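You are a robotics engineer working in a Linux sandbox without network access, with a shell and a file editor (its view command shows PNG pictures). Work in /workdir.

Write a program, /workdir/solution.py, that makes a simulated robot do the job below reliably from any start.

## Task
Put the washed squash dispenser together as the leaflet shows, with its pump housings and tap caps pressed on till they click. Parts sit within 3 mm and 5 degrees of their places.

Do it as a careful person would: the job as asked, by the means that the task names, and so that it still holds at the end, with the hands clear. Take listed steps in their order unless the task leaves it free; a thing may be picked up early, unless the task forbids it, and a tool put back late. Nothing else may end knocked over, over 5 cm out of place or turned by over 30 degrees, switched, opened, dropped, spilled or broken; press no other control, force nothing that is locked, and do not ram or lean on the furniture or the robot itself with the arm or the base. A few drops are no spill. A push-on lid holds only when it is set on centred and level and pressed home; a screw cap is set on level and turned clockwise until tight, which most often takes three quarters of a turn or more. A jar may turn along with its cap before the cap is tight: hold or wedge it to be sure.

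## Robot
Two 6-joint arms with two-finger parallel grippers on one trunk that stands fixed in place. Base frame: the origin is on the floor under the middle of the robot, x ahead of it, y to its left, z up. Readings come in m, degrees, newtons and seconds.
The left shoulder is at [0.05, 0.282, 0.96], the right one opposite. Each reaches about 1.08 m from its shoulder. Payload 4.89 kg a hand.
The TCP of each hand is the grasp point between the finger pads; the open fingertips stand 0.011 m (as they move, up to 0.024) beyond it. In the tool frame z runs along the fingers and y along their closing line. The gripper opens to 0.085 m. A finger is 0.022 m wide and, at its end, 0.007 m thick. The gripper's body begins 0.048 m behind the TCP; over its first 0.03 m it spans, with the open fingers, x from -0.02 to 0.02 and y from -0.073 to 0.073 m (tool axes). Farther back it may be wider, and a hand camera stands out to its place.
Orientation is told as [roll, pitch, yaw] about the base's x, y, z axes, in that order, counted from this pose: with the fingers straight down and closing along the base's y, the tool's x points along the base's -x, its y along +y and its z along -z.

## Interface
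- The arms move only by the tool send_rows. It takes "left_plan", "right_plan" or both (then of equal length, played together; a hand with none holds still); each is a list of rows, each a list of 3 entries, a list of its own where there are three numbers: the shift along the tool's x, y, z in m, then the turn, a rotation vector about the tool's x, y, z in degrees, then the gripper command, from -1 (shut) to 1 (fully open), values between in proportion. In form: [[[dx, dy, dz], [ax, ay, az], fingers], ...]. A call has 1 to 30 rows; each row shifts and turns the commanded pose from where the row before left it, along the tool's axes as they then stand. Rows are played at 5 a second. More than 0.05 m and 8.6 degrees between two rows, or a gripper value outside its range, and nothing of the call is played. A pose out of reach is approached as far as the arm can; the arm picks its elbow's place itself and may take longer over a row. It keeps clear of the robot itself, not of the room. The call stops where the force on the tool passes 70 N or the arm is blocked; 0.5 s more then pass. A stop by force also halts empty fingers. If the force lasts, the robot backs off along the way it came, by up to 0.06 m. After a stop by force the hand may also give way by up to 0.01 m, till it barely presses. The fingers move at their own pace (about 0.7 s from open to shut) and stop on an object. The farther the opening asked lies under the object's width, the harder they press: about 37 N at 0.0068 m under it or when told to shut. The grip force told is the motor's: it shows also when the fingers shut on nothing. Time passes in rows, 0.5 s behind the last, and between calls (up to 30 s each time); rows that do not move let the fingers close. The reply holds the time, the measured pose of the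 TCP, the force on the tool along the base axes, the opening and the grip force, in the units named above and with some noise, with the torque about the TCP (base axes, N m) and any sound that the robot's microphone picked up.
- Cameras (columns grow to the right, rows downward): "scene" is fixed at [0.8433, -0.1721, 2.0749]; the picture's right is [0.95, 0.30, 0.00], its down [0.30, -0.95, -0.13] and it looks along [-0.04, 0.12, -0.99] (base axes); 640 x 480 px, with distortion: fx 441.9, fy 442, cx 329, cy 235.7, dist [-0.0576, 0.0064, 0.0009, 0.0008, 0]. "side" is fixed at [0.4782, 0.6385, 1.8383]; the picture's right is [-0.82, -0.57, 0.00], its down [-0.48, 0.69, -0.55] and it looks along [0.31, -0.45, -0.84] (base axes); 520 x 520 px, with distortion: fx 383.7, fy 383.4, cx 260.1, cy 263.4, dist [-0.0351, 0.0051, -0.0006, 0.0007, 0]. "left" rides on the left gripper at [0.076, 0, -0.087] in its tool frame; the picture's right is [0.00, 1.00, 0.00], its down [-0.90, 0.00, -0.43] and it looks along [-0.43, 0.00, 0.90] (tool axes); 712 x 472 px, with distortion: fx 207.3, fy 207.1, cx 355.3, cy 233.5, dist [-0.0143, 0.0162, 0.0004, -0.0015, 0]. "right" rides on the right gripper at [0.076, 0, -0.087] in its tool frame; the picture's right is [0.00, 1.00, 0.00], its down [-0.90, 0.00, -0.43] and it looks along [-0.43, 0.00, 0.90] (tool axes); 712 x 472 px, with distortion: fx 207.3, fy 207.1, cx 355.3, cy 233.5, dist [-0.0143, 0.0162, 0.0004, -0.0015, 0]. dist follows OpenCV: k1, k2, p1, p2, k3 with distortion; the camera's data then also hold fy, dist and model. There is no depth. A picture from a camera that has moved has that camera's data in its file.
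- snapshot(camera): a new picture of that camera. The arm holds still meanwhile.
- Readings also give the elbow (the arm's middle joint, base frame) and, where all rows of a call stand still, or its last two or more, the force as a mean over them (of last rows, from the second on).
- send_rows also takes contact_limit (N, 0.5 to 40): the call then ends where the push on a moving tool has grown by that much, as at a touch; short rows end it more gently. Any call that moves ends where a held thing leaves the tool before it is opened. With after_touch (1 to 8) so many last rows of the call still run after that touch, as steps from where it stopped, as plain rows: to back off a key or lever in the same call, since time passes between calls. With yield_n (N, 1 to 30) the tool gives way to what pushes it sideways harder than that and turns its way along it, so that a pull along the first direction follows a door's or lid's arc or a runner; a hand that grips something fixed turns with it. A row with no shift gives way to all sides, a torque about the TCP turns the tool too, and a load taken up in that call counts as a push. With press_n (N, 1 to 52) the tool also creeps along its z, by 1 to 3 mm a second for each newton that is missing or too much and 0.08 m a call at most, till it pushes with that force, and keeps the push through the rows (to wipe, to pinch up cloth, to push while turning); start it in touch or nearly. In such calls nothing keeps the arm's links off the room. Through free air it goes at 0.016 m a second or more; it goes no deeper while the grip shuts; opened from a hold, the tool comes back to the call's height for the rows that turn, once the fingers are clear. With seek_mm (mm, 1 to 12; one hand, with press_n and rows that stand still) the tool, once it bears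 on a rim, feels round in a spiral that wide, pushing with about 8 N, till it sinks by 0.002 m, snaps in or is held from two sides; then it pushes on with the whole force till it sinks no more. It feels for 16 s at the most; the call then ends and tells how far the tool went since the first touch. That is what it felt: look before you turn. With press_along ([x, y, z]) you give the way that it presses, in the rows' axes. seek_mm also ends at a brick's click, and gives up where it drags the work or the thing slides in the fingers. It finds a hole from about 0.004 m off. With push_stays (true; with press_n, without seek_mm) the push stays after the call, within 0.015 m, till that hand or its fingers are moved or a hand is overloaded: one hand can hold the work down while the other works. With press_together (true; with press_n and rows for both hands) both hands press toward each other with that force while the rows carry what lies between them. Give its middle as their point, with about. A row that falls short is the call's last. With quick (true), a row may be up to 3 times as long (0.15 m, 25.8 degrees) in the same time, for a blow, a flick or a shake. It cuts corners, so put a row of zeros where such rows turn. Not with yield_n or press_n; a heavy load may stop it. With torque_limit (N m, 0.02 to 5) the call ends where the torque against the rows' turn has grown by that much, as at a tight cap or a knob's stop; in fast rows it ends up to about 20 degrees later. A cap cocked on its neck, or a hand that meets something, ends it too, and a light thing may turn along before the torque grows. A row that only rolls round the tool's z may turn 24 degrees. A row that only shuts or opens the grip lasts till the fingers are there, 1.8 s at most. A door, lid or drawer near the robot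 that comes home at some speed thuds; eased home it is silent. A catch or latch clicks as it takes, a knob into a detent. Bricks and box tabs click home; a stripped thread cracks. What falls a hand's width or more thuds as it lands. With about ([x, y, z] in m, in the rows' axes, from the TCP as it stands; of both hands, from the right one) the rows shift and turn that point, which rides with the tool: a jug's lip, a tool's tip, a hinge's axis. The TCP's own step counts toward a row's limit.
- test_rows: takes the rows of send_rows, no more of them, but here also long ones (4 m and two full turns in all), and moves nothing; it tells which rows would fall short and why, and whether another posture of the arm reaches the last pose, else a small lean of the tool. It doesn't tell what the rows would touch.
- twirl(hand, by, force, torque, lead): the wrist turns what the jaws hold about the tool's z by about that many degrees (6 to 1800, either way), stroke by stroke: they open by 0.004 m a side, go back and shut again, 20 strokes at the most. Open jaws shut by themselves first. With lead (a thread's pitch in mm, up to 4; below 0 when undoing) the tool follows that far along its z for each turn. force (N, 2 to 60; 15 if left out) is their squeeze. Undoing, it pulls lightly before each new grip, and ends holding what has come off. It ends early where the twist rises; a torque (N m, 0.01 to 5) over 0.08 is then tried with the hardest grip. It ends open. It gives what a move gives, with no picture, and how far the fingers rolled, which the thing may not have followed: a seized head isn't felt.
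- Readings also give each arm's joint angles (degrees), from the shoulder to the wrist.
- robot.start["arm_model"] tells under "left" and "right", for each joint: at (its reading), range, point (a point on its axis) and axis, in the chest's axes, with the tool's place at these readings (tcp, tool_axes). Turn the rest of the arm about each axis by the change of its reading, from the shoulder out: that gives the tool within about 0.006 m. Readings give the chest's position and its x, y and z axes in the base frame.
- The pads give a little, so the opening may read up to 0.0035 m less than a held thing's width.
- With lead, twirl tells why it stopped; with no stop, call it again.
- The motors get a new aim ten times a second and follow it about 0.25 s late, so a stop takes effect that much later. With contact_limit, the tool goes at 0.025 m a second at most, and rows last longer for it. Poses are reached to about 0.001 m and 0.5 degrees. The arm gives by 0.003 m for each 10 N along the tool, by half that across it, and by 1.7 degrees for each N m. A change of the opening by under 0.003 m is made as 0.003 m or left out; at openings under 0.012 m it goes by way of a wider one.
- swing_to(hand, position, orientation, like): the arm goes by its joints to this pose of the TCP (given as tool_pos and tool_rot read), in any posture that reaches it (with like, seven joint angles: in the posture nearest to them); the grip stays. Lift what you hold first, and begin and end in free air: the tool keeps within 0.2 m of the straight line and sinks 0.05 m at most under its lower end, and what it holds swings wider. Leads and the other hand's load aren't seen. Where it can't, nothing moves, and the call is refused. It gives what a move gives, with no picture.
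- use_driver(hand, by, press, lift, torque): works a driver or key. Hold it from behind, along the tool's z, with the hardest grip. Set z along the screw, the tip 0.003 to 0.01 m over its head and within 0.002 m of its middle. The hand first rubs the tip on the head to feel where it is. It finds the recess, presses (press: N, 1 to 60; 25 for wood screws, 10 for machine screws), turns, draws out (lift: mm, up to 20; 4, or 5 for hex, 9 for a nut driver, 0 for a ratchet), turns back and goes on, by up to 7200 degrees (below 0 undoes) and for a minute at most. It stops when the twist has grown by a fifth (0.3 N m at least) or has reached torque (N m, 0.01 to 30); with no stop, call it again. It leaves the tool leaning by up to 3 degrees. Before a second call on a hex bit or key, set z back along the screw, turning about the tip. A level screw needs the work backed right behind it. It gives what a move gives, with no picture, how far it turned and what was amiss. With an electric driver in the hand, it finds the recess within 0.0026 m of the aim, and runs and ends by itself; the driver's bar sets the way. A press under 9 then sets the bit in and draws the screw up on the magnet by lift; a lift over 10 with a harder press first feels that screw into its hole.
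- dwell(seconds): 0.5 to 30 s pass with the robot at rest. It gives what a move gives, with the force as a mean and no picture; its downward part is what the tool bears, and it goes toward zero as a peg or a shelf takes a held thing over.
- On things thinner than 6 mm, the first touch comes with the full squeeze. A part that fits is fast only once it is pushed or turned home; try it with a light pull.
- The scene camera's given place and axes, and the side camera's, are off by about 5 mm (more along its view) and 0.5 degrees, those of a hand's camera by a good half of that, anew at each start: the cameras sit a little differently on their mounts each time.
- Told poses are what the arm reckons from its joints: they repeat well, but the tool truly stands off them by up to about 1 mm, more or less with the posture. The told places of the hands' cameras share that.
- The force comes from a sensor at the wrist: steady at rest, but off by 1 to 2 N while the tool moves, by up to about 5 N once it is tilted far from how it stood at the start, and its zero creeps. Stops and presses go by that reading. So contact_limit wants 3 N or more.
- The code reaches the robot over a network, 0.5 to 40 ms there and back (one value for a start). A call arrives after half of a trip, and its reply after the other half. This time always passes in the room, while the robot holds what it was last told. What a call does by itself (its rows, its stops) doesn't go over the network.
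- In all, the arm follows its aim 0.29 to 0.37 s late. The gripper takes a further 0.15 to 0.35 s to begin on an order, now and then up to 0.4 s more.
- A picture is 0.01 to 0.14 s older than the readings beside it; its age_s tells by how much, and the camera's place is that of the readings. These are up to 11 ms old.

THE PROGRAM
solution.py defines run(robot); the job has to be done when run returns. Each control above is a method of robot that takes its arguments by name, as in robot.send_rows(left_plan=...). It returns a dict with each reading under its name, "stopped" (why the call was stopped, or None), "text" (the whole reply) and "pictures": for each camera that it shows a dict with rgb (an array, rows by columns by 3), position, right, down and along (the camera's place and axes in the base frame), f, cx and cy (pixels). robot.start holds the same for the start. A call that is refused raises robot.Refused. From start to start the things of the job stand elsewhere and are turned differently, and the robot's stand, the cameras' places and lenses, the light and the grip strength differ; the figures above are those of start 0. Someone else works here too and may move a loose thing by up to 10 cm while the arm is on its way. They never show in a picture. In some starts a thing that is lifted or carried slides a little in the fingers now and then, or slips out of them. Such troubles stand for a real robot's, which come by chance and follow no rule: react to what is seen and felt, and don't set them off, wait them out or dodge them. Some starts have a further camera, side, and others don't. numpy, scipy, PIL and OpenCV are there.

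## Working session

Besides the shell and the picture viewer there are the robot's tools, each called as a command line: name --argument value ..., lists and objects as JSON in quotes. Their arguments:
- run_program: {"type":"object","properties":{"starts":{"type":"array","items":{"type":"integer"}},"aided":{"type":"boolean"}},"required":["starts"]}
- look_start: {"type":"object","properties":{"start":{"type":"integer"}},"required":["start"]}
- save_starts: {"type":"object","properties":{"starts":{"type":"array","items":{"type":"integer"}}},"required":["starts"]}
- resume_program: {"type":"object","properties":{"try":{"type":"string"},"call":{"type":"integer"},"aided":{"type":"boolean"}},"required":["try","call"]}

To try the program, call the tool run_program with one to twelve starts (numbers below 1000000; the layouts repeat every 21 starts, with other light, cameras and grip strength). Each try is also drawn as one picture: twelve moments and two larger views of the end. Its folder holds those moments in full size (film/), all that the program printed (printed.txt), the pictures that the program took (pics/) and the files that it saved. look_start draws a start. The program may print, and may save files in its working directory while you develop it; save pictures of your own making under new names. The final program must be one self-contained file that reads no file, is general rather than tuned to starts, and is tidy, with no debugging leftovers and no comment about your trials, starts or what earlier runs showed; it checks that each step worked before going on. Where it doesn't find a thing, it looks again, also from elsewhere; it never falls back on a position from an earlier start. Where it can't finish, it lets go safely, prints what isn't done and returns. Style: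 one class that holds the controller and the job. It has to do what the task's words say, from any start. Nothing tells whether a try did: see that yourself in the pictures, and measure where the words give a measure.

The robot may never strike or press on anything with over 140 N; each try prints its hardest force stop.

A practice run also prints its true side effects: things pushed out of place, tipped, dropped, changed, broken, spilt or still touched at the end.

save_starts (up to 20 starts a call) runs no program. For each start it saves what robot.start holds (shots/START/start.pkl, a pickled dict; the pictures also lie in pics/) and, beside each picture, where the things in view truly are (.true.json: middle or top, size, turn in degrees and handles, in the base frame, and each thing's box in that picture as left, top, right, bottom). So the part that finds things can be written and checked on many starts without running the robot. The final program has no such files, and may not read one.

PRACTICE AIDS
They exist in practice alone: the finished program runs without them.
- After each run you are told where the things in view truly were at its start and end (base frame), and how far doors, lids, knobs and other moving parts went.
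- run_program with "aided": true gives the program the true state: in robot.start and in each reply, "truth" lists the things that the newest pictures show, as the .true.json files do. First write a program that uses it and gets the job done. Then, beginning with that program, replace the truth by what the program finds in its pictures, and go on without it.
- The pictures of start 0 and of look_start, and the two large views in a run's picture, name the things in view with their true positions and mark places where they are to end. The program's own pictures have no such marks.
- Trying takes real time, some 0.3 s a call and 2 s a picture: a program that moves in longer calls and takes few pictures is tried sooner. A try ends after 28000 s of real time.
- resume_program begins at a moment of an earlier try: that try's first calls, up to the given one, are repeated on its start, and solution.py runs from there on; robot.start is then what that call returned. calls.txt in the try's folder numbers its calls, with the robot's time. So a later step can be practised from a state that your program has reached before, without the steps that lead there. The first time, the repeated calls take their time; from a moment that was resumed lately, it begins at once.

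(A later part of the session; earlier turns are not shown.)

```bash
cd /workdir; cat src/c_parts.py src/d_cameras.py
```

```text
# ---------------------------------------------------------------- the parts
# The base's frame lies on the table between the hubs with x to the back; a bowl's lies in its hole.

ROUND = 0
LEANS = {40: 0.0, 32: 0.2, 48: 0.3, 24: 0.6, 55: 0.8, 14: 1.2, -15: 1.4, -24: 1.0, -32: 1.0, -40: 1.2}


def pinches(rest, point, heading, width, extra=0.0, room=16):
    """The grasps, in the part's frame, for a pinch at this point of a part that rests like this.
    extra: what they cost beyond their lean. room: how much wider than the part the fingers come."""
    point, width = np.array(point) * MM, width * MM
    return [Record(width=width, opening=min(OPEN, width + room * MM), cost=cost + extra, pivot=inverse(rest) @ upright(point, heading),
                   tool=inverse(rest) @ pinch(point, heading, lean, width)) for lean, cost in LEANS.items()]


def askew_cost(grasp, degrees):
    """The wider a part is, the less readily it turns between the fingers; and they need room to come askew."""
    return np.inf if degrees * MM > 1.15 * (grasp.opening - grasp.width) else degrees / 12 * (0.5 + (grasp.width / 0.02) ** 2)


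def stance(rest, grips, period, askew=(0,)):
    """A way in which a part rests. grips: point, heading and width of each pinch. period: the turn after which
    it looks the same. askew: by how much the fingers may be turned on it, as it turns between them."""
    grasps = [grasp for grip in grips for grasp in pinches(rest, *grip)]
    yaws = list(product(range(0, 360, period or 10), askew))
    return Record(rest=rest, grasps=grasps, turns=np.array([inverse(rest) @ upright(yaw=yaw + more) @ rest for yaw, more in yaws]),
                  turn_costs=np.array([[askew_cost(grasp, abs(more)) for _, more in yaws] for grasp in grasps]))


def resting(sort, axes):
    """The pose of a part that is turned like this, with its middle over the origin and its lowest point level with it."""
    return frame(-axes @ sort.middle - ((sort.skin - sort.middle) @ axes[2]).min() * UP, axes)


def tipped(sort, tilt):
    """The stance of a round part that is tipped so far: it is pinched across its axis or, on its side, also end to end."""
    rest, length = resting(sort, turn("y", tilt)), 2 * sort.middle[2] / MM
    holds = [((0, point[1], z), 0, width, abs(4 * z / length - 2)) for (point, _, width), z in product(sort.grips, sort.holds)]
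    if abs(tilt - 90) < 10:
        holds.append(((0, 0, length / 2), 90, length, 2))
    grips = []
    for point, heading, *more in holds:
        x, y, z = apply(rest, np.array(point) * MM) / MM
        grips += [((x, y, max(1.8, z - 6)), heading + back, *more) for back in (0, 180)]
    if tilt == 180:
        return stance(rest, grips, ROUND)
    return stance(rest, grips, 180 if sort.reversible and tilt == 90 else 360, (0, -18, 18) if 35 < tilt < 145 else (0, -18, 18, -36, 36))


def stance_at(sort, pose):
    """The stance of a part at this pose, and the pose turned about the part's axis to agree with it."""
    if sort.period:
        return sort.standing, pose
    middle, axis = apply(pose, sort.middle), pose[:3, 2] * (-1 if sort.reversible and pose[2, 2] < 0 else 1)
    tilt = np.degrees(np.arccos(np.clip(axis[2], -1, 1)))
    axes = turn("yz", [tilt, np.degrees(np.arctan2(axis[1], axis[0]))])
    shape = sort.standing if tilt < 15 else tipped(sort, 180 if tilt > 165 else 90 if abs(tilt - 90) < 4 else tilt)
    return shape, frame(middle - axes @ sort.middle, axes)


def middle_of(part):
    return apply(part.pose, part.kind.middle)


def stands(part):
    """Whether a part stands level on the table."""
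    return not part.seat and tilt_of(part.pose) < 1 and part.pose[2, 3] < TABLE + part.kind.foot + 0.003


def kind(name, solids, edges=None, period=ROUND, grips=(), parent="base", seats=(), rim=0, askew=(0,), **more):
    """A sort of part and how it is fitted; lengths are given in mm.

    period, grips, askew: its stance when it stands. foot: its height over the table then.
    outline: its edges from any side. tilts: how far it may be tipped after a fall. holds: the heights on it
    at which it is then pinched. reversible: its ends are alike. halfway: the tilt and height at which it is
    let go where one grasp can't stand it up.
    seats: its places in the parent's frame. rim: how far over the seat it first meets it when off centre.
    play: its room to the sides there. above: how high over the seat it arrives. aside: how far it is held
    aside to see the seat. guide: the parent's edges that show the seat. force: the hardest push that it gets.
    slant: the sideways share of that push. probe: the push that tells a tight fit from the rim.
    clicks: it is home when it snaps. shoulders: the gap and height at which two fingertips can push it down.
    sink: how far they push it beyond the place where it is let go. plain: its outline shows wherever it is held."""
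    more = {"play": 0.5, "above": 35, "aside": 30, "guide": None, "force": 6, "slant": 0.0, "probe": 3, "clicks": False,
            "shoulders": None, "sink": 0, "foot": 0, "held_edges": edges, "seated_edges": edges, "outline": edges,
            "tilts": (0,), "holds": (), "reversible": False, "halfway": (90, 3), "heavy": False, "plain": False, **more}
    more.update({key: more[key] * MM for key in ("play", "above", "aside", "sink", "foot")})
    points, standing = np.vstack([skin(solid) for solid in solids]), stance(frame(), grips, period, askew)
    middle = np.r_[solids[0].centre[:2], points[:, 2].max() / 2]
    return Record(name=name, solids=solids, edges=edges, period=period, parent=parent, standing=standing, grasps=standing.grasps,
                  seats=[frame(np.array(seat) * MM) for seat in seats], rim=rim * MM, turns=standing.turns[::len(askew)],
                  skin=points, size=np.hypot(*points[:, :2].T).max(), grips=grips,
                  middle=middle, bulk=np.linalg.norm(points - middle, axis=1).max(), **more)


def on_hubs(z):
    return [(0, y, z) for y in HUBS]


BASE = kind("base", [box("", 76, 130, 0, 135, (-21, 0)), box("dark", 113, 130, 0, 12, (-58, 0)), box("", 32, 109, 0, 19, (-132, 0), wall=3)]
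            + [box("", 65, 4.5, 135, 142, (-20, y)) for y in (125, 0, -125)]
            + [rod("pale", 22, 135, 165, (0, y)) for y in HUBS], base_edges, 360)
RACK = kind("rack", [box("blue", 20, 50, 0, 3)] + [rod("", 10, 0, 20, (0, y)) for y in (25, -25)], period=180)
PAN = kind("drip pan", [box("dark", 28, 105, 0, 22)], pan_edges, 180,
           [((0, y, 11), 0, 3) for y in (103.5, -103.5)], seats=[(-132, 0, 12)], rim=7, play=0.9, force=5,
           outline=pan_hollow_edges, tilts=(0, 10, 20))
GRID = kind("drip grid", [box("pale", 23.5, 100.5, 0, 17), box("", 11, 7, 17, 31)], grid_edges, 180,
            [((0, 0, 20), 0, 14)], seats=[(-132, 0, 16)], rim=18, play=0.9, above=45, plain=True,
            outline=grid_top_edges, tilts=(0, 20))
SEAL = kind("bowl seal", [rod("red", 29, 0, 10, wall=6)], seal_edges,
            grips=[((0, y, 5), 0, 6) for y in (25.5, -25.5)], seats=on_hubs(160), rim=5,
            seated_edges=seated_seal_edges, force=7, probe=7, shoulders=(47, 10), sink=25,
            tilts=(0, 20, 40, 60, 80), holds=(5,), reversible=True)
BUSH = kind("pump bush", [rod("pale", 6, 0, 14)], bush_edges, grips=[((0, 0, 4), 0, 12)],
            seats=on_hubs(165), rim=15, held_edges=shaded_bush_edges, seated_edges=seated_bush_edges, force=30, probe=12,
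            outline=drums((6, 0, 14, "white"), mouths=[(3.2, 0), (3.2, 14)]), tilts=(0, 45, 90), holds=(10, 12), reversible=True)
IMPELLER = kind("impeller", [rod("dark", 18, 0, 12)], impeller_edges, grips=[((0, 0, 3), 0, 36)],
                seats=on_hubs(165), rim=14, force=35, probe=17, shoulders=(18, 7),
                outline=drums((17.9, 0, 7, "any"), mouths=[(6.3, 0), (6.3, 12)]),
                tilts=(0, 25, 50, 75, 105, 130, 155, 180), holds=(4,), halfway=(50, 11))
HOUSING = kind("pump housing", [rod("blue", 25.7, 0, 28), rod("", 10.3, 28, 41)], housing_edges,
               grips=[((0, 0, 8), 0, 51.5)], seats=on_hubs(160), rim=5, above=40, force=55, probe=20,
               clicks=True, shoulders=(25, 28), tilts=(0, 25, 55, 90, 115, 140, 180), holds=(16,),
               outline=drums((25.3, 0.3, 27.3, "blue"), (10.2, 27.3, 41, "blue"), mouths=[(6.3, 40)]))
TUBE = kind("spray tube", [rod("pale", 6, 0, 64)], tube_edges, grips=[((0, 0, 25), 0, 12)], parent="pump housing",
            seats=[(0, 0, 26.5)], rim=14, play=0.4, guide=housing_edges, foot=5, force=30, probe=12,
            outline=drums((6, 0, 64, "white"), mouths=[(3.8, 0), (3.8, 64)]), tilts=(0, 30, 60, 78, 90), holds=(36, 47, 58), reversible=True)
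BOWL = kind("dispenser bowl", [box("", 70, 57, 0, 135, BOWL_MIDDLE), rod("", 12.4, 0, 44, TAP), box("", 14, 7, 0, 18, (-104, 0))],
            bowl_edges, 360,
            [((-21, y, 115), heading, 3) for y in (55.5, -55.5) for heading in (0, 180)]
            + [((x, 0, 115), heading, 3) for x in (47.5, -89.5) for heading in (90, -90)],
            seats=on_hubs(135), rim=10, play=0.8, above=128, heavy=True, plain=True)
PISTON = kind("tap piston", [rod("red", 7, 0, 22), rod("pale", 6, 22, 45)], piston_edges, grips=[((0, 0, 36), 0, 12)],
              parent="dispenser bowl", seats=[(*TAP, 12)], rim=32, above=50, guide=tap_edges,
              outline=drums((6.8, 0, 22, "red"), (6, 22, 45, "white")), tilts=(0, 55, 75, 90, 110, 130, 180), holds=(35.5,))
CAP = kind("tap cap", [rod("dark", 17, 0, 24.5), rod("red", 10, 24.5, 31)], cap_edges, grips=[((0, 0, 5), 0, 34)],
           parent="dispenser bowl", seats=[(*TAP, 38)], rim=6, guide=filled_tap_edges, force=50, slant=0.8, clicks=True,
           outline=drums((16.8, 0, 24, "dark"), (9.7, 24, 30, "red")), tilts=(0, 25, 55, 90, 130, 180), holds=(16,))
LID = kind("bowl lid", [box("dark", 72, 59, 0, 10), box("", 30, 7, 10, 29)], lid_edges, 180,
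           [((0, 0, 15), 90, 60), ((0, 0, 15), 0, 14), *(((x, 0, 15), 0, 14, 1.5, 60) for x in (-15, 0, 15))],
           parent="dispenser bowl", seats=[(*BOWL_MIDDLE, 127.3)], askew=(0, -20, 20, -38, 38),
           rim=7.7, play=0.7, aside=90, guide=rim_edges, force=10, plain=True, tilts=(0, 15))

LEAFLET_ORDER = (PAN, GRID, SEAL, SEAL, BUSH, BUSH, IMPELLER, IMPELLER, HOUSING, HOUSING, TUBE, TUBE,
                 BOWL, BOWL, PISTON, PISTON, CAP, CAP, LID, LID)
SEARCH_ORDER = (BOWL, LID, PAN, GRID, HOUSING, TUBE, RACK, SEAL, CAP, IMPELLER, PISTON, BUSH)

# What the arms keep out of: in the base's frame the leaflet, the table, the wall, its shelf and the pins ...
LEAFLET = kind("leaflet", [box("", 200, 320, 0, 110, (380, 440)), box("", 170, 320, 0, 320, (410, 440))])
ROOM = ([box("", 450, 700, -300, 0, (120, 0)), box("", 1500, 100, -700, 2000, (0, -950)), box("", 400, 200, -700, 480, (-975, -785))]
        + [rod("", 3, 165, 180, (0, y)) for y in HUBS] + LEAFLET.solids)
# ... and in the robot's frame its trunk and the arm that rests.
TRUNK = box("", 160, 160, 0, 1700)
RESTING_ARM = {hand: box("", 330, 140, 950, 1500, (180, -350 * SIDE[hand])) for hand in SIDE}


# ---------------------------------------------------------------- cameras

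# Each channel is a mix of red, green and blue in which a part stands out from what lies round it.
CHANNELS = {"dark": (-0.5, -0.5, 0), "light": (0.33, 0.33, 0.33), "any": (0.33, 0.33, 0.33),
            "white": (0, 0, 1), "red": (1, -1.3, 0), "blue": (-0.55, 0, 1), "steel": (-1.1, 0, 1.6)}


def make_view(picture, pose):
    rgb = np.asarray(picture["rgb"])
    return Record(rgb=rgb, pose=pose, focal=np.array([picture["f"], picture.get("fy", picture["f"])]),
                  centre=np.array([picture["cx"], picture["cy"]]), dist=np.array(picture.get("dist", [0.0] * 5)),
                  free=np.ones(rgb.shape[:2], np.uint8), channels={})


def project(view, points):
    local = (points - view.pose[:3, 3]) @ view.pose[:3, :3]
    depth = np.maximum(local[..., 2], 1e-3)
    x, y = local[..., 0] / depth, local[..., 1] / depth
    r2 = np.minimum(x * x + y * y, 5.0)
    k1, k2, p1, p2, k3 = view.dist
    gain = 1 + r2 * (k1 + r2 * (k2 + r2 * k3))
    bent = np.stack([x * gain + 2 * p1 * x * y + p2 * (r2 + 2 * x * x),
                     y * gain + p1 * (r2 + 2 * y * y) + 2 * p2 * x * y], -1)
    return np.clip(bent * view.focal + view.centre, -5000, 5000)


def sample(image, pixels, mode=cv2.INTER_LINEAR):
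    grid = pixels.astype(np.float32).reshape(-1, pixels.shape[-2], 2)
    values = cv2.remap(image, grid, None, mode, borderMode=cv2.BORDER_CONSTANT, borderValue=0)
    return values.reshape(pixels.shape[:-1] + image.shape[2:])


def cover(view, points, margin=3):
    """Mark the convex hull of these points as hiding what lies behind it."""
    hull = cv2.convexHull(project(view, points).astype(np.int32))
    cv2.fillConvexPoly(view.free, hull, 0)
    cv2.polylines(view.free, [hull], True, 0, 2 * margin + 1)


def hide(things, views):
    for thing, view in product(things, views):
        for solid in thing.kind.solids:
            cover(view, apply(thing.pose, skin(solid, 1)), 1)


def without(things, views):
    """Copies of the views in which these things are hidden."""
    views = [Record(**{**vars(view), "free": view.free.copy(), "channels": {}}) for view in views]
    hide(things, views)
    return views


def channel(view, name):
    if name not in view.channels:
        mix = view.rgb.astype(np.float32) @ np.array(CHANNELS[name], np.float32)
        view.channels[name] = cv2.GaussianBlur(mix, (0, 0), 0.6)
    return view.channels[name]


def outline_in(view, edges, pose):
    """Each edge of a part at this pose: its points, their pixels, the outward normals there and its channel."""
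    for points, tangents, outs, colour in edges(apply(inverse(pose), view.pose[:3, 3]) / MM):
        if len(points):
            pixels, ahead, outside = (project(view, apply(pose, (points + 0.1 * step) * MM)) for step in (0, tangents, outs))
            normal = (ahead - pixels)[:, ::-1] * [-1, 1]
            normal *= np.where((normal * (outside - pixels)).sum(1) < 0, -1, 1)[:, None]
            yield points * MM, pixels, normal / (np.linalg.norm(normal, axis=1, keepdims=True) + 1e-12), colour


def match_edges(view, edges, pose, reach):
    """For each visible outline point the nearest strong edge along its normal in the picture."""
    steps = np.arange(-reach - 1, reach + 1.01, 0.25)
    found = []
    for points, pixels, normal, colour in outline_in(view, edges, pose):
        seen = sample(view.free, pixels, cv2.INTER_NEAREST) > 0
        if not seen.any():
            continue
        points, pixels, normal = points[seen], pixels[seen], normal[seen]
        along = normal[:, ::-1] * [-1, 1]
        line = pixels[:, None] + steps[:, None] * normal[:, None]
        profile = sum(sample(channel(view, colour), line + k * along[:, None], cv2.INTER_CUBIC) for k in (-1, 0, 1)) / 3
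        drop = profile[:, :-4] - profile[:, 4:]
        if colour == "any":
            drop = np.abs(drop)
        before, here, after = drop[:, :-2], drop[:, 1:-1], drop[:, 2:]
        merit = here * ((here >= before) & (here > after)) * np.exp(-0.5 * (steps[3:-3] / reach) ** 2)
        best = np.arange(len(merit)), merit.argmax(1)
        offset = steps[3:-3][best[1]] + 0.125 * (before - after)[best] / np.minimum((before - 2 * here + after)[best], -1e-6)
        strength = np.where(merit[best] > 0, here[best], 0)
        found.append(np.c_[points, pixels + np.clip(offset, -reach - 1, reach + 1)[:, None] * normal, normal, strength])
    return np.vstack(found) if found else np.zeros((0, 8))


def fit(edges, views, guess, spread, reaches=(5, 3, 2, 1.5), pivot=frame()):
    """Move a part from the guess till its outline lies on the edges in the views.

    spread: how far the guess may be off along (mm) and about (degrees) the axes of the pivot, a frame
    on the part. reaches: how far edges are sought in each round (pixels)."""
    def moved(x):
        return guess @ pivot @ frame(x[:3] * MM, spin(x[3:])) @ inverse(pivot)

    def misses(x):
        pose = moved(x)
        return np.concatenate([((project(view, apply(pose, m[:, :3])) - m[:, 3:5]) * m[:, 5:7]).sum(1)
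                               for view, m in zip(views, matches)])

    x, stiffness = np.zeros(6), 1 / np.maximum(spread, 1e-3) ** 2
    for reach in reaches:
        matches = [match_edges(view, edges, moved(x), reach) for view in views]
        if sum(map(len, matches)) < 8:
            return Record(pose=guess, score=0.0, count=0)
        strength = np.concatenate([m[:, 7] for m in matches])
        trust = np.clip((strength - 2) / 10, 0, 1)
        miss = misses(x)
        slope = np.stack([(misses(x + 1e-3 * step) - miss) / 1e-3 for step in np.eye(6)], 1)
        change = np.zeros(6)
        for width in np.geomspace(reach, max(0.35, reach / 6), 6):
            weight = trust / (1 + ((miss + slope @ change) / width) ** 2) / max(1.0, reach / 2) ** 2
            normal = slope.T @ (slope * weight[:, None]) + np.diag(stiffness)
            change = -np.linalg.solve(normal, slope.T @ (weight * miss) + stiffness * x)
        x = x + change
    good = (np.abs(misses(x)) < 0.8) & (strength > 4)
    return Record(pose=moved(x), score=good.mean(), count=int(good.sum()))
```

```bash
cd /workdir; cat src/e_finder.py
```

```text
def camera_mount(picture):
    """Where a hand's camera truly sits, from how it sees the open fingers."""
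    seen = fit(gripper_edges, [make_view(picture, CAMERA_MOUNT)], np.eye(4), [3, 3, 3, 0.3, 0.3, 0.3], (20, 14, 8, 4, 2, 1.5))
    return inverse(seen.pose) @ CAMERA_MOUNT


# ---------------------------------------------------------------- finding parts on the table

COLOURS = ("red", "blue", "dark", "pale")


def plane(area, cell, z=0.0, border=0):
    """A grid of points at the height z over an area and so many cells beyond it."""
    counts = [int(half / cell) + border for half in area.half]
    x, y = np.meshgrid(*(cell * np.arange(-count, count + 1) for count in counts), indexing="ij")
    return apply(area.pose, np.stack([x, y, np.full_like(x, z)], -1).reshape(-1, 3)).reshape(*x.shape, 3)


def tell_colours(view, table):
    """Note for each pixel how far it is red, blue, dark or pale beside the wood of the table."""
    levels = np.log(cv2.GaussianBlur(view.rgb.astype(np.float32), (0, 0), 0.6) + 12)
    pixels = project(view, plane(table, 0.01))
    wood = sample(levels, pixels)[sample(view.free, pixels, cv2.INTER_NEAREST) > 0]
    wood = wood if len(wood) > 20 else levels.reshape(-1, 3)
    warmth = wood[:, 0] - wood[:, 2]
    r, g, b = np.moveaxis(levels - np.median(wood[warmth >= np.median(warmth)], 0), -1, 0)
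    red = np.clip((r - g - 0.1) / 0.35, 0, 1)
    blue = np.clip((b - r - 0.55) / 0.4, 0, 1)
    grey = np.clip((b - r - 0.1) / 0.17, 0, 1) * (1 - blue)
    dim, black = (np.clip((-(r + g + b) / 3 - start) / 0.35, 0, 1) for start in (0.15, 0.5))
    dark = np.maximum(dim * grey, black * (1 - red) * (1 - blue))
    view.colours = np.stack([red, blue, dark, grey * (1 - black)], -1).astype(np.float32)


def colours_at(views, points):
    """For a grid of points: how far the views agree on each colour, and how far one of them rules it out."""
    total, weights, absent = 0, 1e-6, 0
    for view in views:
        pixels = project(view, points)
        seen, colours = sample(view.free, pixels, cv2.INTER_NEAREST)[..., None], sample(view.colours, pixels)
        weight = seen / ((points - view.pose[:3, 3]) ** 2).sum(-1, keepdims=True)
        total, weights = total + weight * colours, weights + weight
        absent = np.maximum(absent, seen * (1 - colours))
    return Record(present=np.float32(total / weights), absent=np.float32(np.where(weights > 1e-3, absent, 0.6)))


def candidates(sort, views, area, count, rest):
    """Likely poses in the area, with their scores: there each of the part's solids is filled with
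    its colour, and that colour ends round it. rest: how the part lies on the table."""
    corners = apply(rest, sort.skin)
    size = np.hypot(corners[:, 0], corners[:, 1]).max()
    cell = 0.002 if size < 0.04 else 0.004
    period = 360 if lies(rest) else sort.period
    yaws = np.arange(0, max(period, 1), np.degrees(2.5 * cell / size))
    heights = corners[:, 2].min() + np.ptp(corners[:, 2]) * np.array([0.07, 0.54, 0.9])
    border = int(size / cell) + 6
    layers = [colours_at(views, plane(area, cell, z, border)) for z in heights]
    near = np.stack([plane(Record(pose=np.eye(4), half=(0, 0)), cell, z, border) for z in heights])

    def share(images, masks):
        return sum(cv2.filter2D(image, -1, mask / masks.sum())[border:-border, border:-border]
                   for image, mask in zip(images, masks) if mask.any())

    def match(solid, points):
        colour, depth = COLOURS.index(solid.colour), distance(solid, points) / cell
        inside = np.clip(0.5 - depth, 0, 1)
        round_it = (np.abs(depth - 2.8) < 1.3) * (inside.max((1, 2), keepdims=True) > 0.5)
        hiding = {other.colour for other in sort.solids if other.colour and other.centre[2] >= solid.centre[2]}
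        shown = {name: share([layer.present[..., COLOURS.index(name)] for layer in layers], inside) for name in hiding}
        in_sight = np.maximum(1 + shown[solid.colour] - sum(shown.values()), 0.25)
        return shown[solid.colour] / in_sight * share([layer.absent[..., colour] for layer in layers], 1.0 * round_it) ** 2

    places = plane(area, cell)
    for sector in np.array_split(yaws, max(1, period // 60)):
        scores = [np.min([match(solid, apply(inverse(upright(yaw=yaw) @ rest), near))
                          for solid in sort.solids if solid.colour], 0) for yaw in sector]
        best, which = np.max(scores, 0), np.argmax(scores, 0)
        for _ in range(count):
            at = np.unravel_index(best.argmax(), best.shape)
            yield Record(score=best[at], pose=upright(places[at], yaw_of(area.pose) + sector[which[at]]) @ rest)
            best[np.linalg.norm(places - places[at], axis=-1) < max(size, 0.015)] = -1


def ring_votes(views, points, cell, inner, outer):
    """For a grid of points: how well the views show a pale ring with these radii round each."""
    spokes = plane(Record(pose=frame(), half=(outer, outer)), cell, border=2)[..., :2]
    radii = np.linalg.norm(spokes, axis=-1, keepdims=True) + 1e-9
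    rise, fall = (np.exp(-((radii - radius) / cell) ** 2) for radius in (inner, outer))
    template = spokes / radii * (rise / rise.sum() - fall / fall.sum())
    votes, weights = 0, 3
    for view in views:
        pixels = project(view, points)
        weight = cv2.erode(sample(view.free, pixels, cv2.INTER_NEAREST), None) / ((points - view.pose[:3, 3]) ** 2).sum(-1)
        slopes = np.array(np.gradient(sample(channel(view, "white"), pixels)))
        votes, weights = votes + weight * slopes / np.sqrt((slopes**2).sum(0) + 9), weights + weight
    return np.float32(sum(cv2.filter2D(votes[axis] / weights, -1, template[..., axis]) for axis in (0, 1)))


def bowl_candidates(views, area, count, cell=0.002, border=70):
    """Likely poses of the clear bowls, by the collar round their hole and the mouth of their tap."""
    collars = ring_votes(views, plane(area, cell, 0.0097), cell, 0.0296, 0.035)
    taps = ring_votes(views, plane(area, cell, 0.044, border), cell, 0.0075, 0.0123)
    places, yaws = plane(area, cell), np.radians(np.arange(360))
    for _ in range(count):
        at = np.unravel_index(collars.argmax(), collars.shape)
        circle = np.add(at, border) + TAP[0] * MM / cell * np.c_[np.cos(yaws), np.sin(yaws)]
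        tap = sample(taps, circle[:, ::-1])
        yield Record(score=collars[at] * tap.max() / 2, pose=upright(places[at], yaw_of(area.pose) + tap.argmax()))
        collars[np.linalg.norm(places - places[at], axis=-1) < 0.06] = -1


def fit_resting(sort, views, guess, slack, **options):
    """Fit a part that rests squarely on the table. slack: how far it may be from the guess (mm, degrees)."""
    yaw = slack if sort.period else np.degrees(slack * MM / sort.bulk) if lies(guess) else 0.01
    return fit(sort.outline if lies(guess) else sort.edges, views, guess, [slack, slack, 0.5, 0.01, 0.01, yaw],
               pivot=inverse(guess) @ frame(apply(guess, sort.middle)), **options)


def fit_stray(sort, views, guess):
    """Fit a part that may rest in any way."""
    tilt = np.degrees(4 * MM / sort.bulk) + 4
    found = fit(sort.outline, views, guess, [4, 4, 4, tilt, tilt, 4 if sort.period else 0.01], (4, 3, 2, 2, 1.5), frame(sort.middle))
    found.pose = shifted(found.pose, max(0, TABLE - apply(found.pose, sort.skin)[:, 2].min()) * UP)
    return found


def find(sort, views, area, count=1, fallen_too=False):
    """The best poses of a sort of part on the table, by its colours and its outline together."""
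    searches = [bowl_candidates(views, area, count + 2) if sort is BOWL else candidates(sort, views, area, count + 2, frame(sort.foot * UP))]
    if fallen_too and 90 in sort.tilts and not sort.period:
        searches.append(candidates(sort, views, area, count + 2, resting(sort, turn("y", 90))))
    found = [each for search in searches for each in sorted(search, key=lambda each: -each.score)[:count + 8]]
    for each in found if sort.edges else ():
        outline = fit_resting(sort, views, each.pose, 4)
        each.pose, each.score = outline.pose, each.score * outline.score
    return best_of(sort, found)[:count]


def best_of(sort, found):
    """The finds, the best first, without those that overlap a better one."""
    chosen = []
    for each in sorted(found, key=lambda each: -each.score):
        if not any(overlap(sort, each.pose, other.pose) for other in chosen):
            chosen.append(each)
    return chosen


def overlap(sort, first, second):
    body = sort.solids[0]
    axis = np.linspace(body.centre * [1, 1, 0], body.centre * [1, 1, 0] + sort.skin[:, 2].max() * UP, 7)
    gaps = apply(first, axis)[:, None, :2] - apply(second, axis)[:, :2]
    return np.linalg.norm(gaps, axis=-1).min() < 1.9 * (body.half[:2].min() + body.radius)


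# ---------------------------------------------------------------- finding a part that has fallen


def heights(things, points):
    """How high over the table the things reach at each of these points."""
    tops = np.zeros(points.shape[:-1])
    for thing in things:
        local = apply(inverse(thing.pose), points)
        for solid in thing.kind.solids if not lies(thing.pose) else ():
            local[..., 2] = solid.centre[2]
            tops = np.maximum(tops, (distance(solid, local) < 0) * (thing.pose[2, 3] + solid.centre[2] + solid.half[2] - TABLE))
    return tops


def in_sight(view, base, points):
    """Whether the view shows these points, past the gripper and the base."""
    rays = np.linspace(points, view.pose[:3, 3], 16)
    clear = distance(BASE.solids[0], apply(inverse(base.pose), rays)).min(0) > -0.004
    return clear & (sample(view.free, project(view, points), cv2.INTER_NEAREST) > 0)


def slopes(view, colour, blur):
    """For each pixel the way in which a channel falls, at about full length wherever there is an edge."""
    if (colour, blur) not in view.channels:
        fall = -np.stack(np.gradient(cv2.GaussianBlur(channel(view, colour), (0, 0), blur))[::-1], -1)
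        view.channels[colour, blur] = fall * view.free[..., None] / np.hypot(np.linalg.norm(fall, axis=-1, keepdims=True), 2.5 / blur)
    return view.channels[colour, blur]


def edge_votes(sort, view, pose, shifts, blur):
    """How well the view shows the outline of a part at the pose when that is shifted by each of these."""
    votes = []
    for points, _, normal, colour in outline_in(view, sort.outline, pose):
        fall = sample(slopes(view, colour, blur), project(view, apply(pose, points[::2]) + shifts[:, None]))
        outward = (fall * normal[::2]).sum(-1)
        votes.append(2 * outward**2 - (fall**2).sum(-1) if colour == "any" else outward)
    return np.hstack(votes).mean(1)


def attitudes(sort, step):
    """The ways in which a part may be turned after a fall, so many degrees apart about the vertical."""
    for tilt in sort.tilts:
        for side in range(0, 360, 90) if sort.period and tilt else (0,):
            period = sort.period or (1 if tilt in (0, 180) else 180 if tilt == 90 and sort.reversible else 360)
            for yaw in np.arange(0, period, step):
                yield turn("zyz", [side, tilt, yaw])


def stray_candidates(sort, views, things, area, cell):
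    """For each way in which a part may be turned, its likeliest pose in a small area, let down on what is there."""
    border = int(sort.bulk / cell) + 2
    ground, places = heights(things, plane(area, cell, border=border)), plane(area, cell)
    middles = (places + (ground[border:-border, border:-border, None] + sort.middle[2]) * UP).reshape(-1, 3)
    centre = middles.mean(0)
    sights = [(view, in_sight(view, things[0], middles), np.linalg.norm(view.pose[:3, 3] - centre)) for view in views]
    sights = sorted(sights, key=lambda sight: -sight[1].mean() / sight[2])[:5]
    for axes in attitudes(sort, np.degrees(2.2 * cell / sort.bulk)):
        rest = resting(sort, axes)
        points = apply(rest, sort.skin)
        cells = np.round(points[:, :2] / cell).astype(int) + border
        lift = np.max([ground[i:i + len(places), j:j + len(places)] - z for (i, j), z in zip(cells, points[:, 2])], 0)
        pose, shifts = frame(centre, area.pose[:3, :3]) @ rest, (places + lift[..., None] * UP).reshape(-1, 3) - centre
        votes = sum(seen * edge_votes(sort, view, pose, shifts, round(0.6 * cell * view.focal[0] / far + 0.3, 1)) for view, seen, far in sights)
        votes = votes / (sum(seen for _, seen, _ in sights) + 1)
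        yield Record(score=votes.max(), pose=shifted(pose, shifts[votes.argmax()]))


def vanes_agree(views, pose):
    """Whether close views of an impeller at this pose show eight vanes on its upper face, or none on the lower one."""
    angles, verdicts = np.linspace(0, 2 * np.pi, 96, endpoint=False), []
    for view in views:
        eye = apply(inverse(pose), view.pose[:3, 3])
        rings = [np.c_[radius * np.cos(angles), radius * np.sin(angles), np.full(96, 11.5 * (eye[2] > 0))] for radius in (10.5, 12.5, 14.5)]
        pixels = project(view, apply(pose, np.array(rings) * MM))
        if np.linalg.norm(eye) < min(0.33, abs(eye[2]) / 0.8) and sample(view.free, pixels, cv2.INTER_NEAREST).all():
            waves = np.abs(np.fft.rfft(np.log(sample(channel(view, "light"), pixels, cv2.INTER_CUBIC).mean(0) + 5))) / 48
            eightfold, other = np.hypot(waves[8], waves[16]), waves[[5, 6, 10, 11, 12, 13, 14, 19, 20]].mean()
            verdicts.append(eightfold > max(0.012, 1.8 * other) if eye[2] > 0 else eightfold + other < 0.024)
    return 2 * sum(verdicts) >= len(verdicts)


def rated(sort, views, found):
    """A fit with its score lowered where the edges are faint or point the wrong way, or an impeller's face disagrees."""
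    votes = np.mean([edge_votes(sort, view, found.pose, np.zeros((1, 3)), 0.7) for view in views] or [0])
    return Record(pose=found.pose, score=found.score * votes * (sort is not IMPELLER or vanes_agree(views, found.pose)))


def nudged(sort, pose):
    """Poses round this one, from which a fit may find other edges."""
    moves = [frame(np.eye(3)[axis] * size * MM) for axis in range(3) for size in (-13, -6, 6, 13)]
    moves += [frame(rotation=turn(axis, size)) for axis in "xy" for size in (-12, 12)]
    return pose @ frame(sort.middle) @ moves @ frame(-sort.middle)


def find_stray(sort, views, things, guess, tiles=0):
    """The best poses of a part that rests in any way on the table or on the things, of which the base is the first.
    It is sought at the guess and so many tiles round it."""
    def fitted(pose):
        showing = [view for view in views if in_sight(view, things[0], apply(pose, [sort.middle]))]
        return rated(sort, showing, fit_stray(sort, showing, pose))

    half, cell, found = 0.035 + sort.bulk / 4, np.clip(sort.bulk / 7, 0.002, 0.01 if tiles else 0.004), []
    for shift in product(range(-tiles, tiles + 1), repeat=2) if views else ():
        middle = apply(guess, sort.middle) + things[0].pose[:3, :2] @ shift * 2 * half
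        area = Record(pose=frame([*middle[:2], TABLE], things[0].pose[:3, :3]), half=(half, half))
        found += sorted(stray_candidates(sort, views, things, area, cell), key=lambda each: -each.score)[:12 if tiles else 30]
    fits = best_of(sort, [fitted(pose) for pose in [guess] + [each.pose for each in sorted(found, key=lambda each: -each.score)[:50]]])
    for _ in range(2):
        fits = best_of(sort, fits + [fitted(pose) for each in fits[:2] for pose in nudged(sort, each.pose)])
    return fits


def squared(sort, views, found):
    """The find made to rest squarely on the table where the views bear that out about as well."""
    pose = stance_at(sort, found.pose)[1]
    tilt = 0 if sort.period else 90 * round(tilt_of(pose) / 90)
    place = [*apply(pose, sort.middle)[:2], TABLE + np.clip(pose[2, 3] - TABLE, 0, sort.foot * (tilt == 0))]
    square = upright(place, np.degrees(np.arctan2(-pose[0, 1], pose[1, 1]))) @ resting(sort, turn("y", tilt))
    near = np.abs(apply(square, sort.skin) - apply(pose, sort.skin))[:, 2].max() < 0.0035
    square = rated(sort, views, fit_resting(sort, views, square, 3))
    return Record(pose=square.pose, score=max(square.score, found.score)) if near or square.score > 0.9 * found.score else found
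```

```bash
cd /workdir; sed -n 1,430p src/f_job.py
```

```text
# ---------------------------------------------------------------- the job

WORK_AREA = Record(pose=frame([-0.06, 0, 0]), half=(0.255, 0.67))
SURVEY = [(-0.3, 0.44), (-0.02, 0.4), (-0.1, 0.1), (-0.3, 0.16), (-0.3, -0.16), (-0.1, -0.1), (-0.02, -0.4), (-0.3, -0.44)]
SURVEY_SHIFTS = [(0, 0), (-0.05, -0.09), (0.04, 0.08)]
LEAST_SCORES = (0.25, 0.2, 0.12)
LEAST_CLOSE_SCORES = (0.4, 0.3, 0.22)
PLAIN_FIND = 0.6
CLOSE_UPS = [(-0.04, 0.05), (-0.1, 0), (-0.04, -0.05)]
SPARE_PLACES = [upright([x, y, 0]) for x in (-0.22, -0.15, -0.08, -0.01, 0.06) for y in np.arange(-0.56, 0.57, 0.07)]
SPARE_TURNS = np.array([upright(yaw=yaw) for yaw in range(0, 360, 30)])
DETOUR = 4.0
CELL = 0.04
TABLE_FRONT = -0.33
TOUCH = 4
TRIES = 16
# A sample of how far a seat may lie from where it was seen: along x, along y and, at the part's end, by a turn.
LIKELY_ERRORS = np.random.default_rng(0).normal(size=(2000, 3)) * np.resize([0.7, 0.7, 0.7, 1.5], 2000)[:, None] * MM


class Assembler:
    """Controls the two arms, one at a time, and does the job."""

    def __init__(self, robot):
        self.robot = robot
        self.reply = robot.start
        self.mounts = {hand: camera_mount(robot.start["pictures"][hand]) for hand in SIDE}
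        self.hand = "left"
        self.aim = self.tool()
        self.fingers = OPEN
        self.base = None
        self.parts = []
        self.load = None
        self.handled = None
        self.clicked = False
        self.surveys = 0
        self.grasp_tried = frame()
        self.grasps_failed = []
        self.doubted = []
        self.vacated = []

    # ------------------------------------------------------------ readings

    def tool(self, hand=None):
        hand = hand or self.hand
        return frame(self.reply[hand + "_tool_pos"], turn("xyz", self.reply[hand + "_tool_rot"]) @ FINGERS_DOWN)

    def gap(self, hand=None):
        return self.reply[(hand or self.hand) + "_finger_gap"]

    def force(self):
        return np.array(self.reply[self.hand + "_wrist_force"])

    def load_pose(self):
        return self.tool() @ self.load.held

    def tool_for(self, poses):
        """Where the tool is when the load is at these poses."""
        return poses @ inverse(self.load.held)

    def height_over(self, pose):
        """How far the load, or else the empty hand, is over the pose."""
        return ((self.load_pose() if self.load else self.tool()) - pose)[2, 3]

    def look(self, camera=None):
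        """A new view, by default from the working hand, without what the gripper hides."""
        camera = camera or self.hand
        picture = self.robot.snapshot(camera=camera)["pictures"][camera]
        if camera not in SIDE:
            return make_view(picture, frame(picture["position"], np.transpose([picture[key] for key in ("right", "down", "along")])))
        view = make_view(picture, self.tool(camera) @ self.mounts[camera])
        for block in hand_blocks(self.gap(camera)):
            cover(view, apply(self.tool(camera), block), 1)
        return view

    # ------------------------------------------------------------ moving

    def play(self, poses, **options):
        """Send tool poses as rows. False where a touch ended them."""
        while poses:
            rows = []
            for pose in poses[:30]:
                step = inverse(self.aim) @ pose
                rows.append([step[:3, 3].tolist(), spin_of(step[:3, :3]).tolist(), 2 * self.fingers / OPEN - 1])
                self.aim = pose
            self.reply = self.robot.send_rows(**{self.hand + "_plan": rows}, **options)
            self.clicked |= "snap" in self.reply["text"]
            stop, played = self.reply["stopped"], len(rows)
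            if stop:
                self.aim = self.tool()
                played = apart(np.array(poses[:30]), self.aim).argmin()
            if self.load and self.gap() < self.load.grasp.width - min(0.005, self.load.grasp.width / 2):
                lost, pose, self.load = self.load.part, self.load_pose(), None
                lost.pose = lost.pose if lost.seat else pose
                raise RuntimeError(f"the {lost.kind.name} {'slipped out of' if stop else 'is not between'} the fingers")
            if stop and "left the tool" not in stop:
                if "contact_limit" not in options:
                    raise RuntimeError(f"the arm was stopped: {stop}")
                return False
            poses = poses[played:]
        return True

    def move(self, pose, step=0.03, still=0, **options):
        """Go on a straight line."""
        start = self.aim
        shift, twist = pose[:3, 3] - start[:3, 3], spin_of(pose[:3, :3] @ start[:3, :3].T)
        count = int(max(np.linalg.norm(shift) / step, np.linalg.norm(twist) / 8)) + 1
        line = [frame(start[:3, 3] + shift * part, spin(twist * part) @ start[:3, :3]) for part in np.arange(1, count + 1) / count]
        return self.play(line + [pose] * still, **options)

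    def rise(self, height, step=0.015):
        """Go straight up, or as far up as the arm reaches."""
        self.aim = self.tool()
        line = shifted(np.array([self.aim] * 8), np.linspace(0, height, 8)[:, None] * UP)
        spans = np.hypot(*posture_for(self.hand, line)[:, 1:3].T)
        self.move(line[spans <= max(STRETCH - 0.002, spans[0])][-1], step, still=2)

    def lower(self, depth, limit=TOUCH, step=0.002):
        """Go straight down till something is touched. True where nothing was."""
        return self.move(shifted(self.aim, -depth * UP), step, contact_limit=limit)

    def swing(self, pose):
        """Go by the joints on a route that is clear of everything known; by touch at the end where that is tight."""
        path = self.route(posture_for(self.hand, self.tool()), posture_for(self.hand, pose))
        tight = self.clearances(self.hand, path[-1:], self.fingers or self.gap()).min() < 0.004
        poses, self.aim = [*arm_at(self.hand, path)[0], pose, pose], self.tool()
        self.play(poses[:-5] if tight else poses)
        if tight and not self.play(poses[-5:], contact_limit=12):
            raise RuntimeError("something is in the arm's way")

    def hover(self, pose, tries=4):
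        """Come down to the pose from a little above till the hand stands exactly there."""
        for done in range(tries):
            self.play([shifted(pose, 0.005 * UP), pose, pose, pose])
            tool, gain = self.tool(), 1 / (done + 1)
            miss = pose[:3, 3] - tool[:3, 3]
            self.aim = frame(pose[:3, 3] - gain * miss, spin(gain * spin_of(tool[:3, :3] @ pose[:3, :3].T)) @ pose[:3, :3])
            if np.hypot(*miss[:2]) < 0.3 * MM:
                break
        self.aim = frame(tool[:3, 3], self.aim[:3, :3])

    def press(self, free, force, done, way=-UP):
        """Push harder step by step, and only along the way, till it is done or the force is reached.

        free: the force on the hand when it touches nothing."""
        for _ in range(60):
            push = self.force() - free
            if done() or push[2] > force or np.linalg.norm(push) > 62:
                break
            step = (way * (push[2] + 3) + push) * [0.22, 0.22, 0.6]
            self.move(shifted(self.aim, np.clip(step, -2.5, 2.5) * MM), still=2)
        return done()

    def ease_off(self, lift=0.0):
        """End a push."""
        self.move(frame(self.tool()[:3, 3] + lift * UP, self.aim[:3, :3]), still=1)

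    def grip(self, gap):
        self.fingers = min(gap, OPEN)
        self.play([self.aim])

    def park(self):
        self.swing(frame([0.42, 0.3 * SIDE[self.hand], 1.02], FINGERS_DOWN))

    def use(self, hand):
        """Rest the working arm where it is the other's turn."""
        if hand != self.hand:
            self.park()
            self.hand = hand
            self.aim = self.tool()
            self.fingers = min(self.gap(), OPEN)

    # ------------------------------------------------------------ keeping clear

    def clearances(self, hand, postures, gap, target=None):
        """For each posture how far arm, hand and load stay from each solid. The fingers may touch the target."""
        poses, corners = arm_at(hand, postures)
        fingers = finger_balls(gap)
        balls = np.vstack([fingers, body_balls(gap)])
        if self.load:
            balls = np.vstack([balls, np.pad(apply(self.load.held, self.load.part.kind.skin), ((0, 0), (0, 1)))])
        forearm = np.linspace(corners[:, 0], corners[:, 1], 7, axis=1)
        wrist = np.linspace(corners[:, 1], corners[:, 2], 3, axis=1)
        centres = np.concatenate([apply(poses, balls[:, :3]), forearm, wrist, corners[:, 3:]], 1)
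        radii = np.pad(balls[:, 3], (0, 11), constant_values=0.062)
        things = [(np.eye(4), [TRUNK, RESTING_ARM[hand]], 0, 0)]
        if self.base:
            things.append((self.table(), ROOM + BASE.solids, 0, 0))
        things += [(part.pose, part.kind.solids, len(fingers) * (part is target), 0.003 * (not part.seat and part is not target))
                   for part in self.parts if not (self.load and part is self.load.part)]
        room = []
        for pose, solids, first, doubt in things:
            local = apply(inverse(pose), centres[:, first:])
            room += [(distance(solid, local) - radii[first:]).min(1) - doubt for solid in solids]
        return np.stack(room, 1)

    def costs(self, hand, poses, gap, height=0.0, target=None):
        """How awkward each tool pose is when it is reached from that height; endless where it can't be."""
        flat = poses.reshape(-1, 4, 4)
        postures = posture_for(hand, flat)
        cost = strain(postures) + strain(posture_for(hand, shifted(flat, height * UP))) / 2
        reached = np.isfinite(cost)
        if reached.any():
            room = self.clearances(hand, postures[reached], gap, target)
            cost[reached] += np.where(room.min(1) < MM, np.inf, 2 * (np.clip(1 - room / 0.02, 0, 1) ** 2).sum(1))
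        return cost.reshape(poses.shape[:-2])

    def effort(self, hand, poses):
        """A small cost for the way that the arm has to go to these poses."""
        change = np.abs(posture_for(hand, poses) - posture_for(hand, self.tool(hand)))
        return 0.2 * (hand != self.hand) + np.sqrt(change @ [0.001, 0.1, 0.1, 0.001, 0.001, 0.001])

    def route(self, start, end):
        """The postures from start to end that arch no higher than it takes to keep clear."""
        gap = max(self.fingers, self.gap())
        at_ends = self.clearances(self.hand, np.array([start, end]), gap).min(0)
        for margin, vias in product((0.012, 0.005, 0) if self.load else (0.03, 0.012, 0.005, 0), routes(start, end)):
            path = through(self.hand, [start, *vias, end], 0.025 if self.load else 0.04)
            between = np.vstack([path, (path[1:] + path[:-1]) / 2])
            if (self.clearances(self.hand, between, gap) > np.minimum(margin, at_ends - 0.004)).all():
                return path
        raise RuntimeError("there is no clear way for the arm")

    def harm(self, tools):
        """How bad it would be if the load fell from the hand at these poses: the worse, the higher it is
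        and the nearer to other things or to the table's edge."""
        points = apply(tools @ self.load.held, self.load.part.kind.skin)
        drop, landing = points[..., 2].min(1) - TABLE, points * [1, 1, 0] + (TABLE + 0.008) * UP
        to_edge = apply(inverse(self.table()), landing)[..., 0].min(1) - TABLE_FRONT
        harm = (1 + (drop / 0.07) ** 2) * (1 + 4 * np.exp(-to_edge / 0.07))
        for other in [self.base, *self.parts]:
            if other is not self.load.part and not other.seat:
                local = apply(inverse(other.pose), landing)
                room = np.min([distance(solid, local).min(1) for solid in other.kind.solids], 0)
                harm += (1 + 35 * other.kind.skin[:, 2].max()) * np.clip(1 - room / (0.02 + drop / 4), 0, 1)
        return harm

    def low_route(self, start, end):
        """Tool poses that take the load from start to end without tipping it about, low and over the bare table
        as far as that goes; none where there is no such way. The nodes count cells from the start and steps of the turn."""
        def tools(nodes):
            poses, share = shifted(np.array([start] * len(nodes)), CELL * nodes[:, :3] @ axes.T), nodes[:, 3:] / steps
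            poses[:, :3, :3] = turn("z", yaw * share) @ start[:3, :3] @ spin(tip * share)
            return poses

        def hindrance(nodes, margin):
            postures = posture_for(self.hand, tools(nodes))
            cost = strain(postures, 0.5)
            reached = np.isfinite(cost)
            room = self.clearances(self.hand, postures[reached], self.load.grasp.width) - np.minimum(0, at_ends - 0.004 - margin)
            cost[reached] += np.where(room.min(1) < margin, np.inf, 3 * np.clip(1 - room / 0.04, 0, 1).max(1) ** 2)
            return cost

        axes, (yaw, tip) = self.table()[:3, :3], swivel(self.hand, start, end)
        angle = abs(yaw) + np.linalg.norm(tip)
        steps = max(1, round(angle / 30))
        goal = (end - start)[:3, 3] @ axes / CELL
        first, last = np.floor(np.minimum(goal, 0) - [0, 3, 0]), np.ceil(np.maximum(goal, [0, 0, 3]) + [1, 3, 1])
        first[0] = min(first[0], round((TABLE_FRONT + 0.06 - (inverse(self.table()) @ start)[0, 3]) / CELL))
        first[2] = min(0, np.ceil(goal[2]))
        lattice = product(*map(np.arange, first, last + 1), range(steps + 1))
        nodes = np.array([(0, 0, 0, 0), (*goal, steps), *filter(any, lattice)], float)
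        at_ends = self.clearances(self.hand, posture_for(self.hand, tools(nodes[:2])), self.load.grasp.width).min(0)
        cost = np.r_[0, 0, hindrance(nodes[2:], 0.015)]
        nodes = nodes[np.isfinite(cost)]
        cost = cost[np.isfinite(cost)] + self.harm(tools(nodes))
        rolls, per_row = posture_for(self.hand, tools(nodes))[:, 5], np.array([CELL / 0.025] * 3 + [angle / steps / 8])
        pairs = cKDTree(nodes).query_pairs(1.8, output_type="ndarray")
        weights = cost[pairs].sum(1) * (np.linalg.norm(np.diff(nodes[pairs], axis=1)[:, 0] * per_row, axis=1) + 0.01)
        weights[np.ptp(rolls[pairs], axis=1) > 90] = np.inf
        while chain := cheapest_chain(pairs, weights, len(nodes)):
            legs = list(zip(chain, chain[1:]))
            blocked = [leg for leg in legs if np.isinf(hindrance(np.linspace(*nodes[list(leg)], 7)[1:-1], 0.012)).any()]
            if not blocked:
                rows = np.r_[0, np.cumsum(np.linalg.norm(np.diff(nodes[chain], axis=0) * per_row, axis=1))]
                along = np.linspace(0, rows[-1], int(rows[-1]) + 2)[1:]
                return list(tools(np.transpose([np.interp(along, rows, column) for column in nodes[chain].T])))
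            for leg in blocked:
                weights[(pairs == sorted(leg)).all(1)] = np.inf
        return []

    def vantage(self, pose, back=0.0, aside=0.0):
        """A clear pose near this one to look from: moved back from where the fingers point, aside and, if need be, up."""
        ahead = pose[:3, 2] * [1, 1, 0]
        shift = aside * pose[:3, 1] - back * ahead / (np.linalg.norm(ahead) + 1e-9)
        shifts = [share * shift + height * UP for share in (1, 0.6, 0.3, 0) for height in (0, 0.02, 0.045)]
        poses = shifted(np.array([pose] * len(shifts)), np.array(shifts))
        postures = posture_for(self.hand, poses)
        good = np.isfinite(strain(postures, 0.2)) & (self.clearances(self.hand, postures, max(self.fingers, self.gap())).min(1) > 0.008)
        return poses[good.argmax()] if good.any() else pose

    # ------------------------------------------------------------ finding things

    def table(self):
        """The base's frame at the table's own height."""
        return shifted(self.base.pose, (TABLE - self.base.pose[2, 3]) * UP)

    def work_area(self):
        return Record(pose=self.table() @ WORK_AREA.pose, half=WORK_AREA.half)

    def find_base(self):
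        """Find the base in the scene camera's picture, else in those of the resting hands."""
        area = Record(pose=frame([0.85, 0, TABLE]), half=(0.45, 0.9))
        for cameras in (["scene"], SIDE):
            views = [self.look(camera) for camera in cameras]
            for view in views:
                tell_colours(view, area)
            found = find(BASE, views, area)[0]
            if found.score > 0.25:
                self.base = Record(kind=BASE, pose=found.pose, seat=None)
                return
        raise RuntimeError("the dispenser's base is not to be seen")

    def view_over(self, place, lowest):
        """A picture of the table from above a place in the base's frame; None where no hand gets there."""
        point = apply(self.base.pose, [*place, lowest])
        choices = list(product((0, 0.07, 0.14), range(0, 360, 15), (26, 40)))
        poses = np.array([frame(point + height * UP, leaning(heading, lean)) for height, heading, lean in choices])
        liking = np.array([5 * height - np.cos(np.radians(heading - yaw_of(self.base.pose))) for height, heading, _ in choices])
        costs = {hand: self.costs(hand, shifted(poses, -0.03 * UP), OPEN, 0.03) + liking + self.effort(hand, poses) for hand in SIDE}
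        hand = min(SIDE, key=lambda hand: costs[hand].min())
        if np.isinf(costs[hand].min()):
            return None
        self.use(hand)
        self.fingers = OPEN
        self.swing(poses[costs[hand].argmin()])
        return self.look()

    def views_over(self, places, lowest):
        return [view for place in places if (view := self.view_over(place, lowest))]

    def survey(self):
        """Look the table over and note where the base and the loose parts are; again from elsewhere while one is missing.

        The part last handled may rest in any way, and at last any other may have fallen over."""
        def as_before(part):
            return any(other.kind is part.kind and apart(other.pose, part.pose) < 0.006 for other in before)

        lost, views = self.handled, []
        before = [part for part in self.parts if part is not lost]
        sure = [part for part in self.parts if part.seat or part is not lost and not stands(part)]
        for tiles, (least, least_close) in enumerate(zip(LEAST_SCORES, LEAST_CLOSE_SCORES), 1):
            self.parts = sure.copy()
            shift = SURVEY_SHIFTS[self.surveys % len(SURVEY_SHIFTS)]
            self.surveys += 1
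            views += self.views_over(np.add(SURVEY[::SIDE[self.hand]], shift), 0.28)
            self.measure_base(views)
            self.take_stock(views, 0.1 if lost else least, SEARCH_ORDER if least == LEAST_SCORES[-1] else [lost and lost.kind])
            for part in self.parts[len(sure):] if lost else ():
                if part.kind.edges and not as_before(part) and self.examine(part, least_close):
                    sure.append(part)
            if lost and self.missing(lost.kind) and (found := self.seek(lost, views, tiles)).score > least_close:
                sure.append(Record(kind=lost.kind, pose=found.pose, seat=None))
                self.parts.append(sure[-1])
            if not any(self.missing(sort) for sort in SEARCH_ORDER):
                return

    def strays(self, part, views, tiles=0):
        """The likely poses of a part near its last known place, in whatever way it rests there.
        A place counts for less where it has been tried in vain."""
        others = [other for other in self.parts if other is not part]
        views = without([other for other in others if not other.seat or other.kind is part.kind], views)
        things = [other for other in others if part.kind is LID or BOWL.name not in (other.kind.name, other.kind.parent)]
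        finds = [squared(part.kind, views, found) for found in find_stray(part.kind, views, [self.base, *things], part.pose, tiles)[:4]]
        for found in finds:
            tries = sum(np.linalg.norm(apply(found.pose, part.kind.middle) - place) < 0.012 for place in self.doubted)
            found.score *= max(0.45, 0.7**tries)
        return best_of(part.kind, finds)[:3]

    def close_look(self, part, pose):
        """The best find of a loose part near a pose, as seen from three sides; seen anew where it lies off to one side."""
        others, kept = [other for other in [self.base, *self.parts] if other is not part], part.pose
        for _ in range(2):
            part.pose, middle = pose, apply(pose, part.kind.middle)
            height = heights(others, middle[None])[0] + part.kind.skin[:, 2].max() + 0.085
            found = self.strays(part, self.views_over(apply(inverse(self.table()), middle)[:2] + CLOSE_UPS, height))[0]
            if found.score < 0.1 or np.hypot(*(apply(found.pose, part.kind.middle) - middle)[:2]) < 0.025:
                break
            pose = found.pose
        part.pose = kept
        return found

    def examine(self, part, least=LEAST_CLOSE_SCORES[-1]):
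        """Note from close by how a loose part rests. Where it isn't there, it is struck off."""
        found = self.close_look(part, part.pose)
        if found.score > least:
            part.pose = found.pose
        else:
            self.parts = [other for other in self.parts if other is not part]
        return found.score > least

    def seek(self, lost, views, tiles):
        """The best find at the place where a part was lost or, unless that is plain, among what looks like it round there."""
        best = self.close_look(lost, lost.pose)
        for guess in self.strays(lost, views, tiles) if best.score < PLAIN_FIND else ():
            if best.score < PLAIN_FIND:
                best = max(best, self.close_look(lost, guess.pose), key=lambda found: found.score)
        return best

    def missing(self, sort):
        return (LEAFLET_ORDER.count(sort) or 1) - sum(part.kind is sort for part in self.parts)

    def measure_base(self, views):
        guesses = [shifted(self.base.pose, [x, y, 0]) for x, y in ((0, 0), *product((-0.012, 0.012), repeat=2))]
        fits = [fit(self.guide(BASE), views, guess, [20, 20, 0.1, 0.01, 0.01, 4], (14, 9, 6, 4, 2.5, 1.5)) for guess in guesses]
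        change = max(fits, key=lambda found: found.score).pose @ inverse(self.base.pose)
        for part in [self.base, *self.parts]:
            part.pose = change @ part.pose

    def take_stock(self, views, least, upset):
        """Note the loose parts that score at least so much, the plainest first; each hides its place from further searches."""
        views = without([], views)
        for view in views:
            tell_colours(view, self.work_area())
        hide([self.base, Record(kind=LEAFLET, pose=self.base.pose), *self.parts], views)
        for bar in sorted({0.4, 0.25, least}, reverse=True):
            for sort in filter(self.missing, SEARCH_ORDER):
                for found in find(sort, views, self.work_area(), self.missing(sort), any(sort is other for other in upset)):
                    if found.score > bar:
                        self.parts.append(Record(kind=sort, pose=found.pose, seat=None))
                        hide(self.parts[-1:], views)

    # ------------------------------------------------------------ planning

    @contextmanager
    def leaving_out(self, *parts):
        """Reckon for a while as if these parts were gone."""
        everything, self.parts = self.parts, [each for each in self.parts if all(each is not part for part in parts)]
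```

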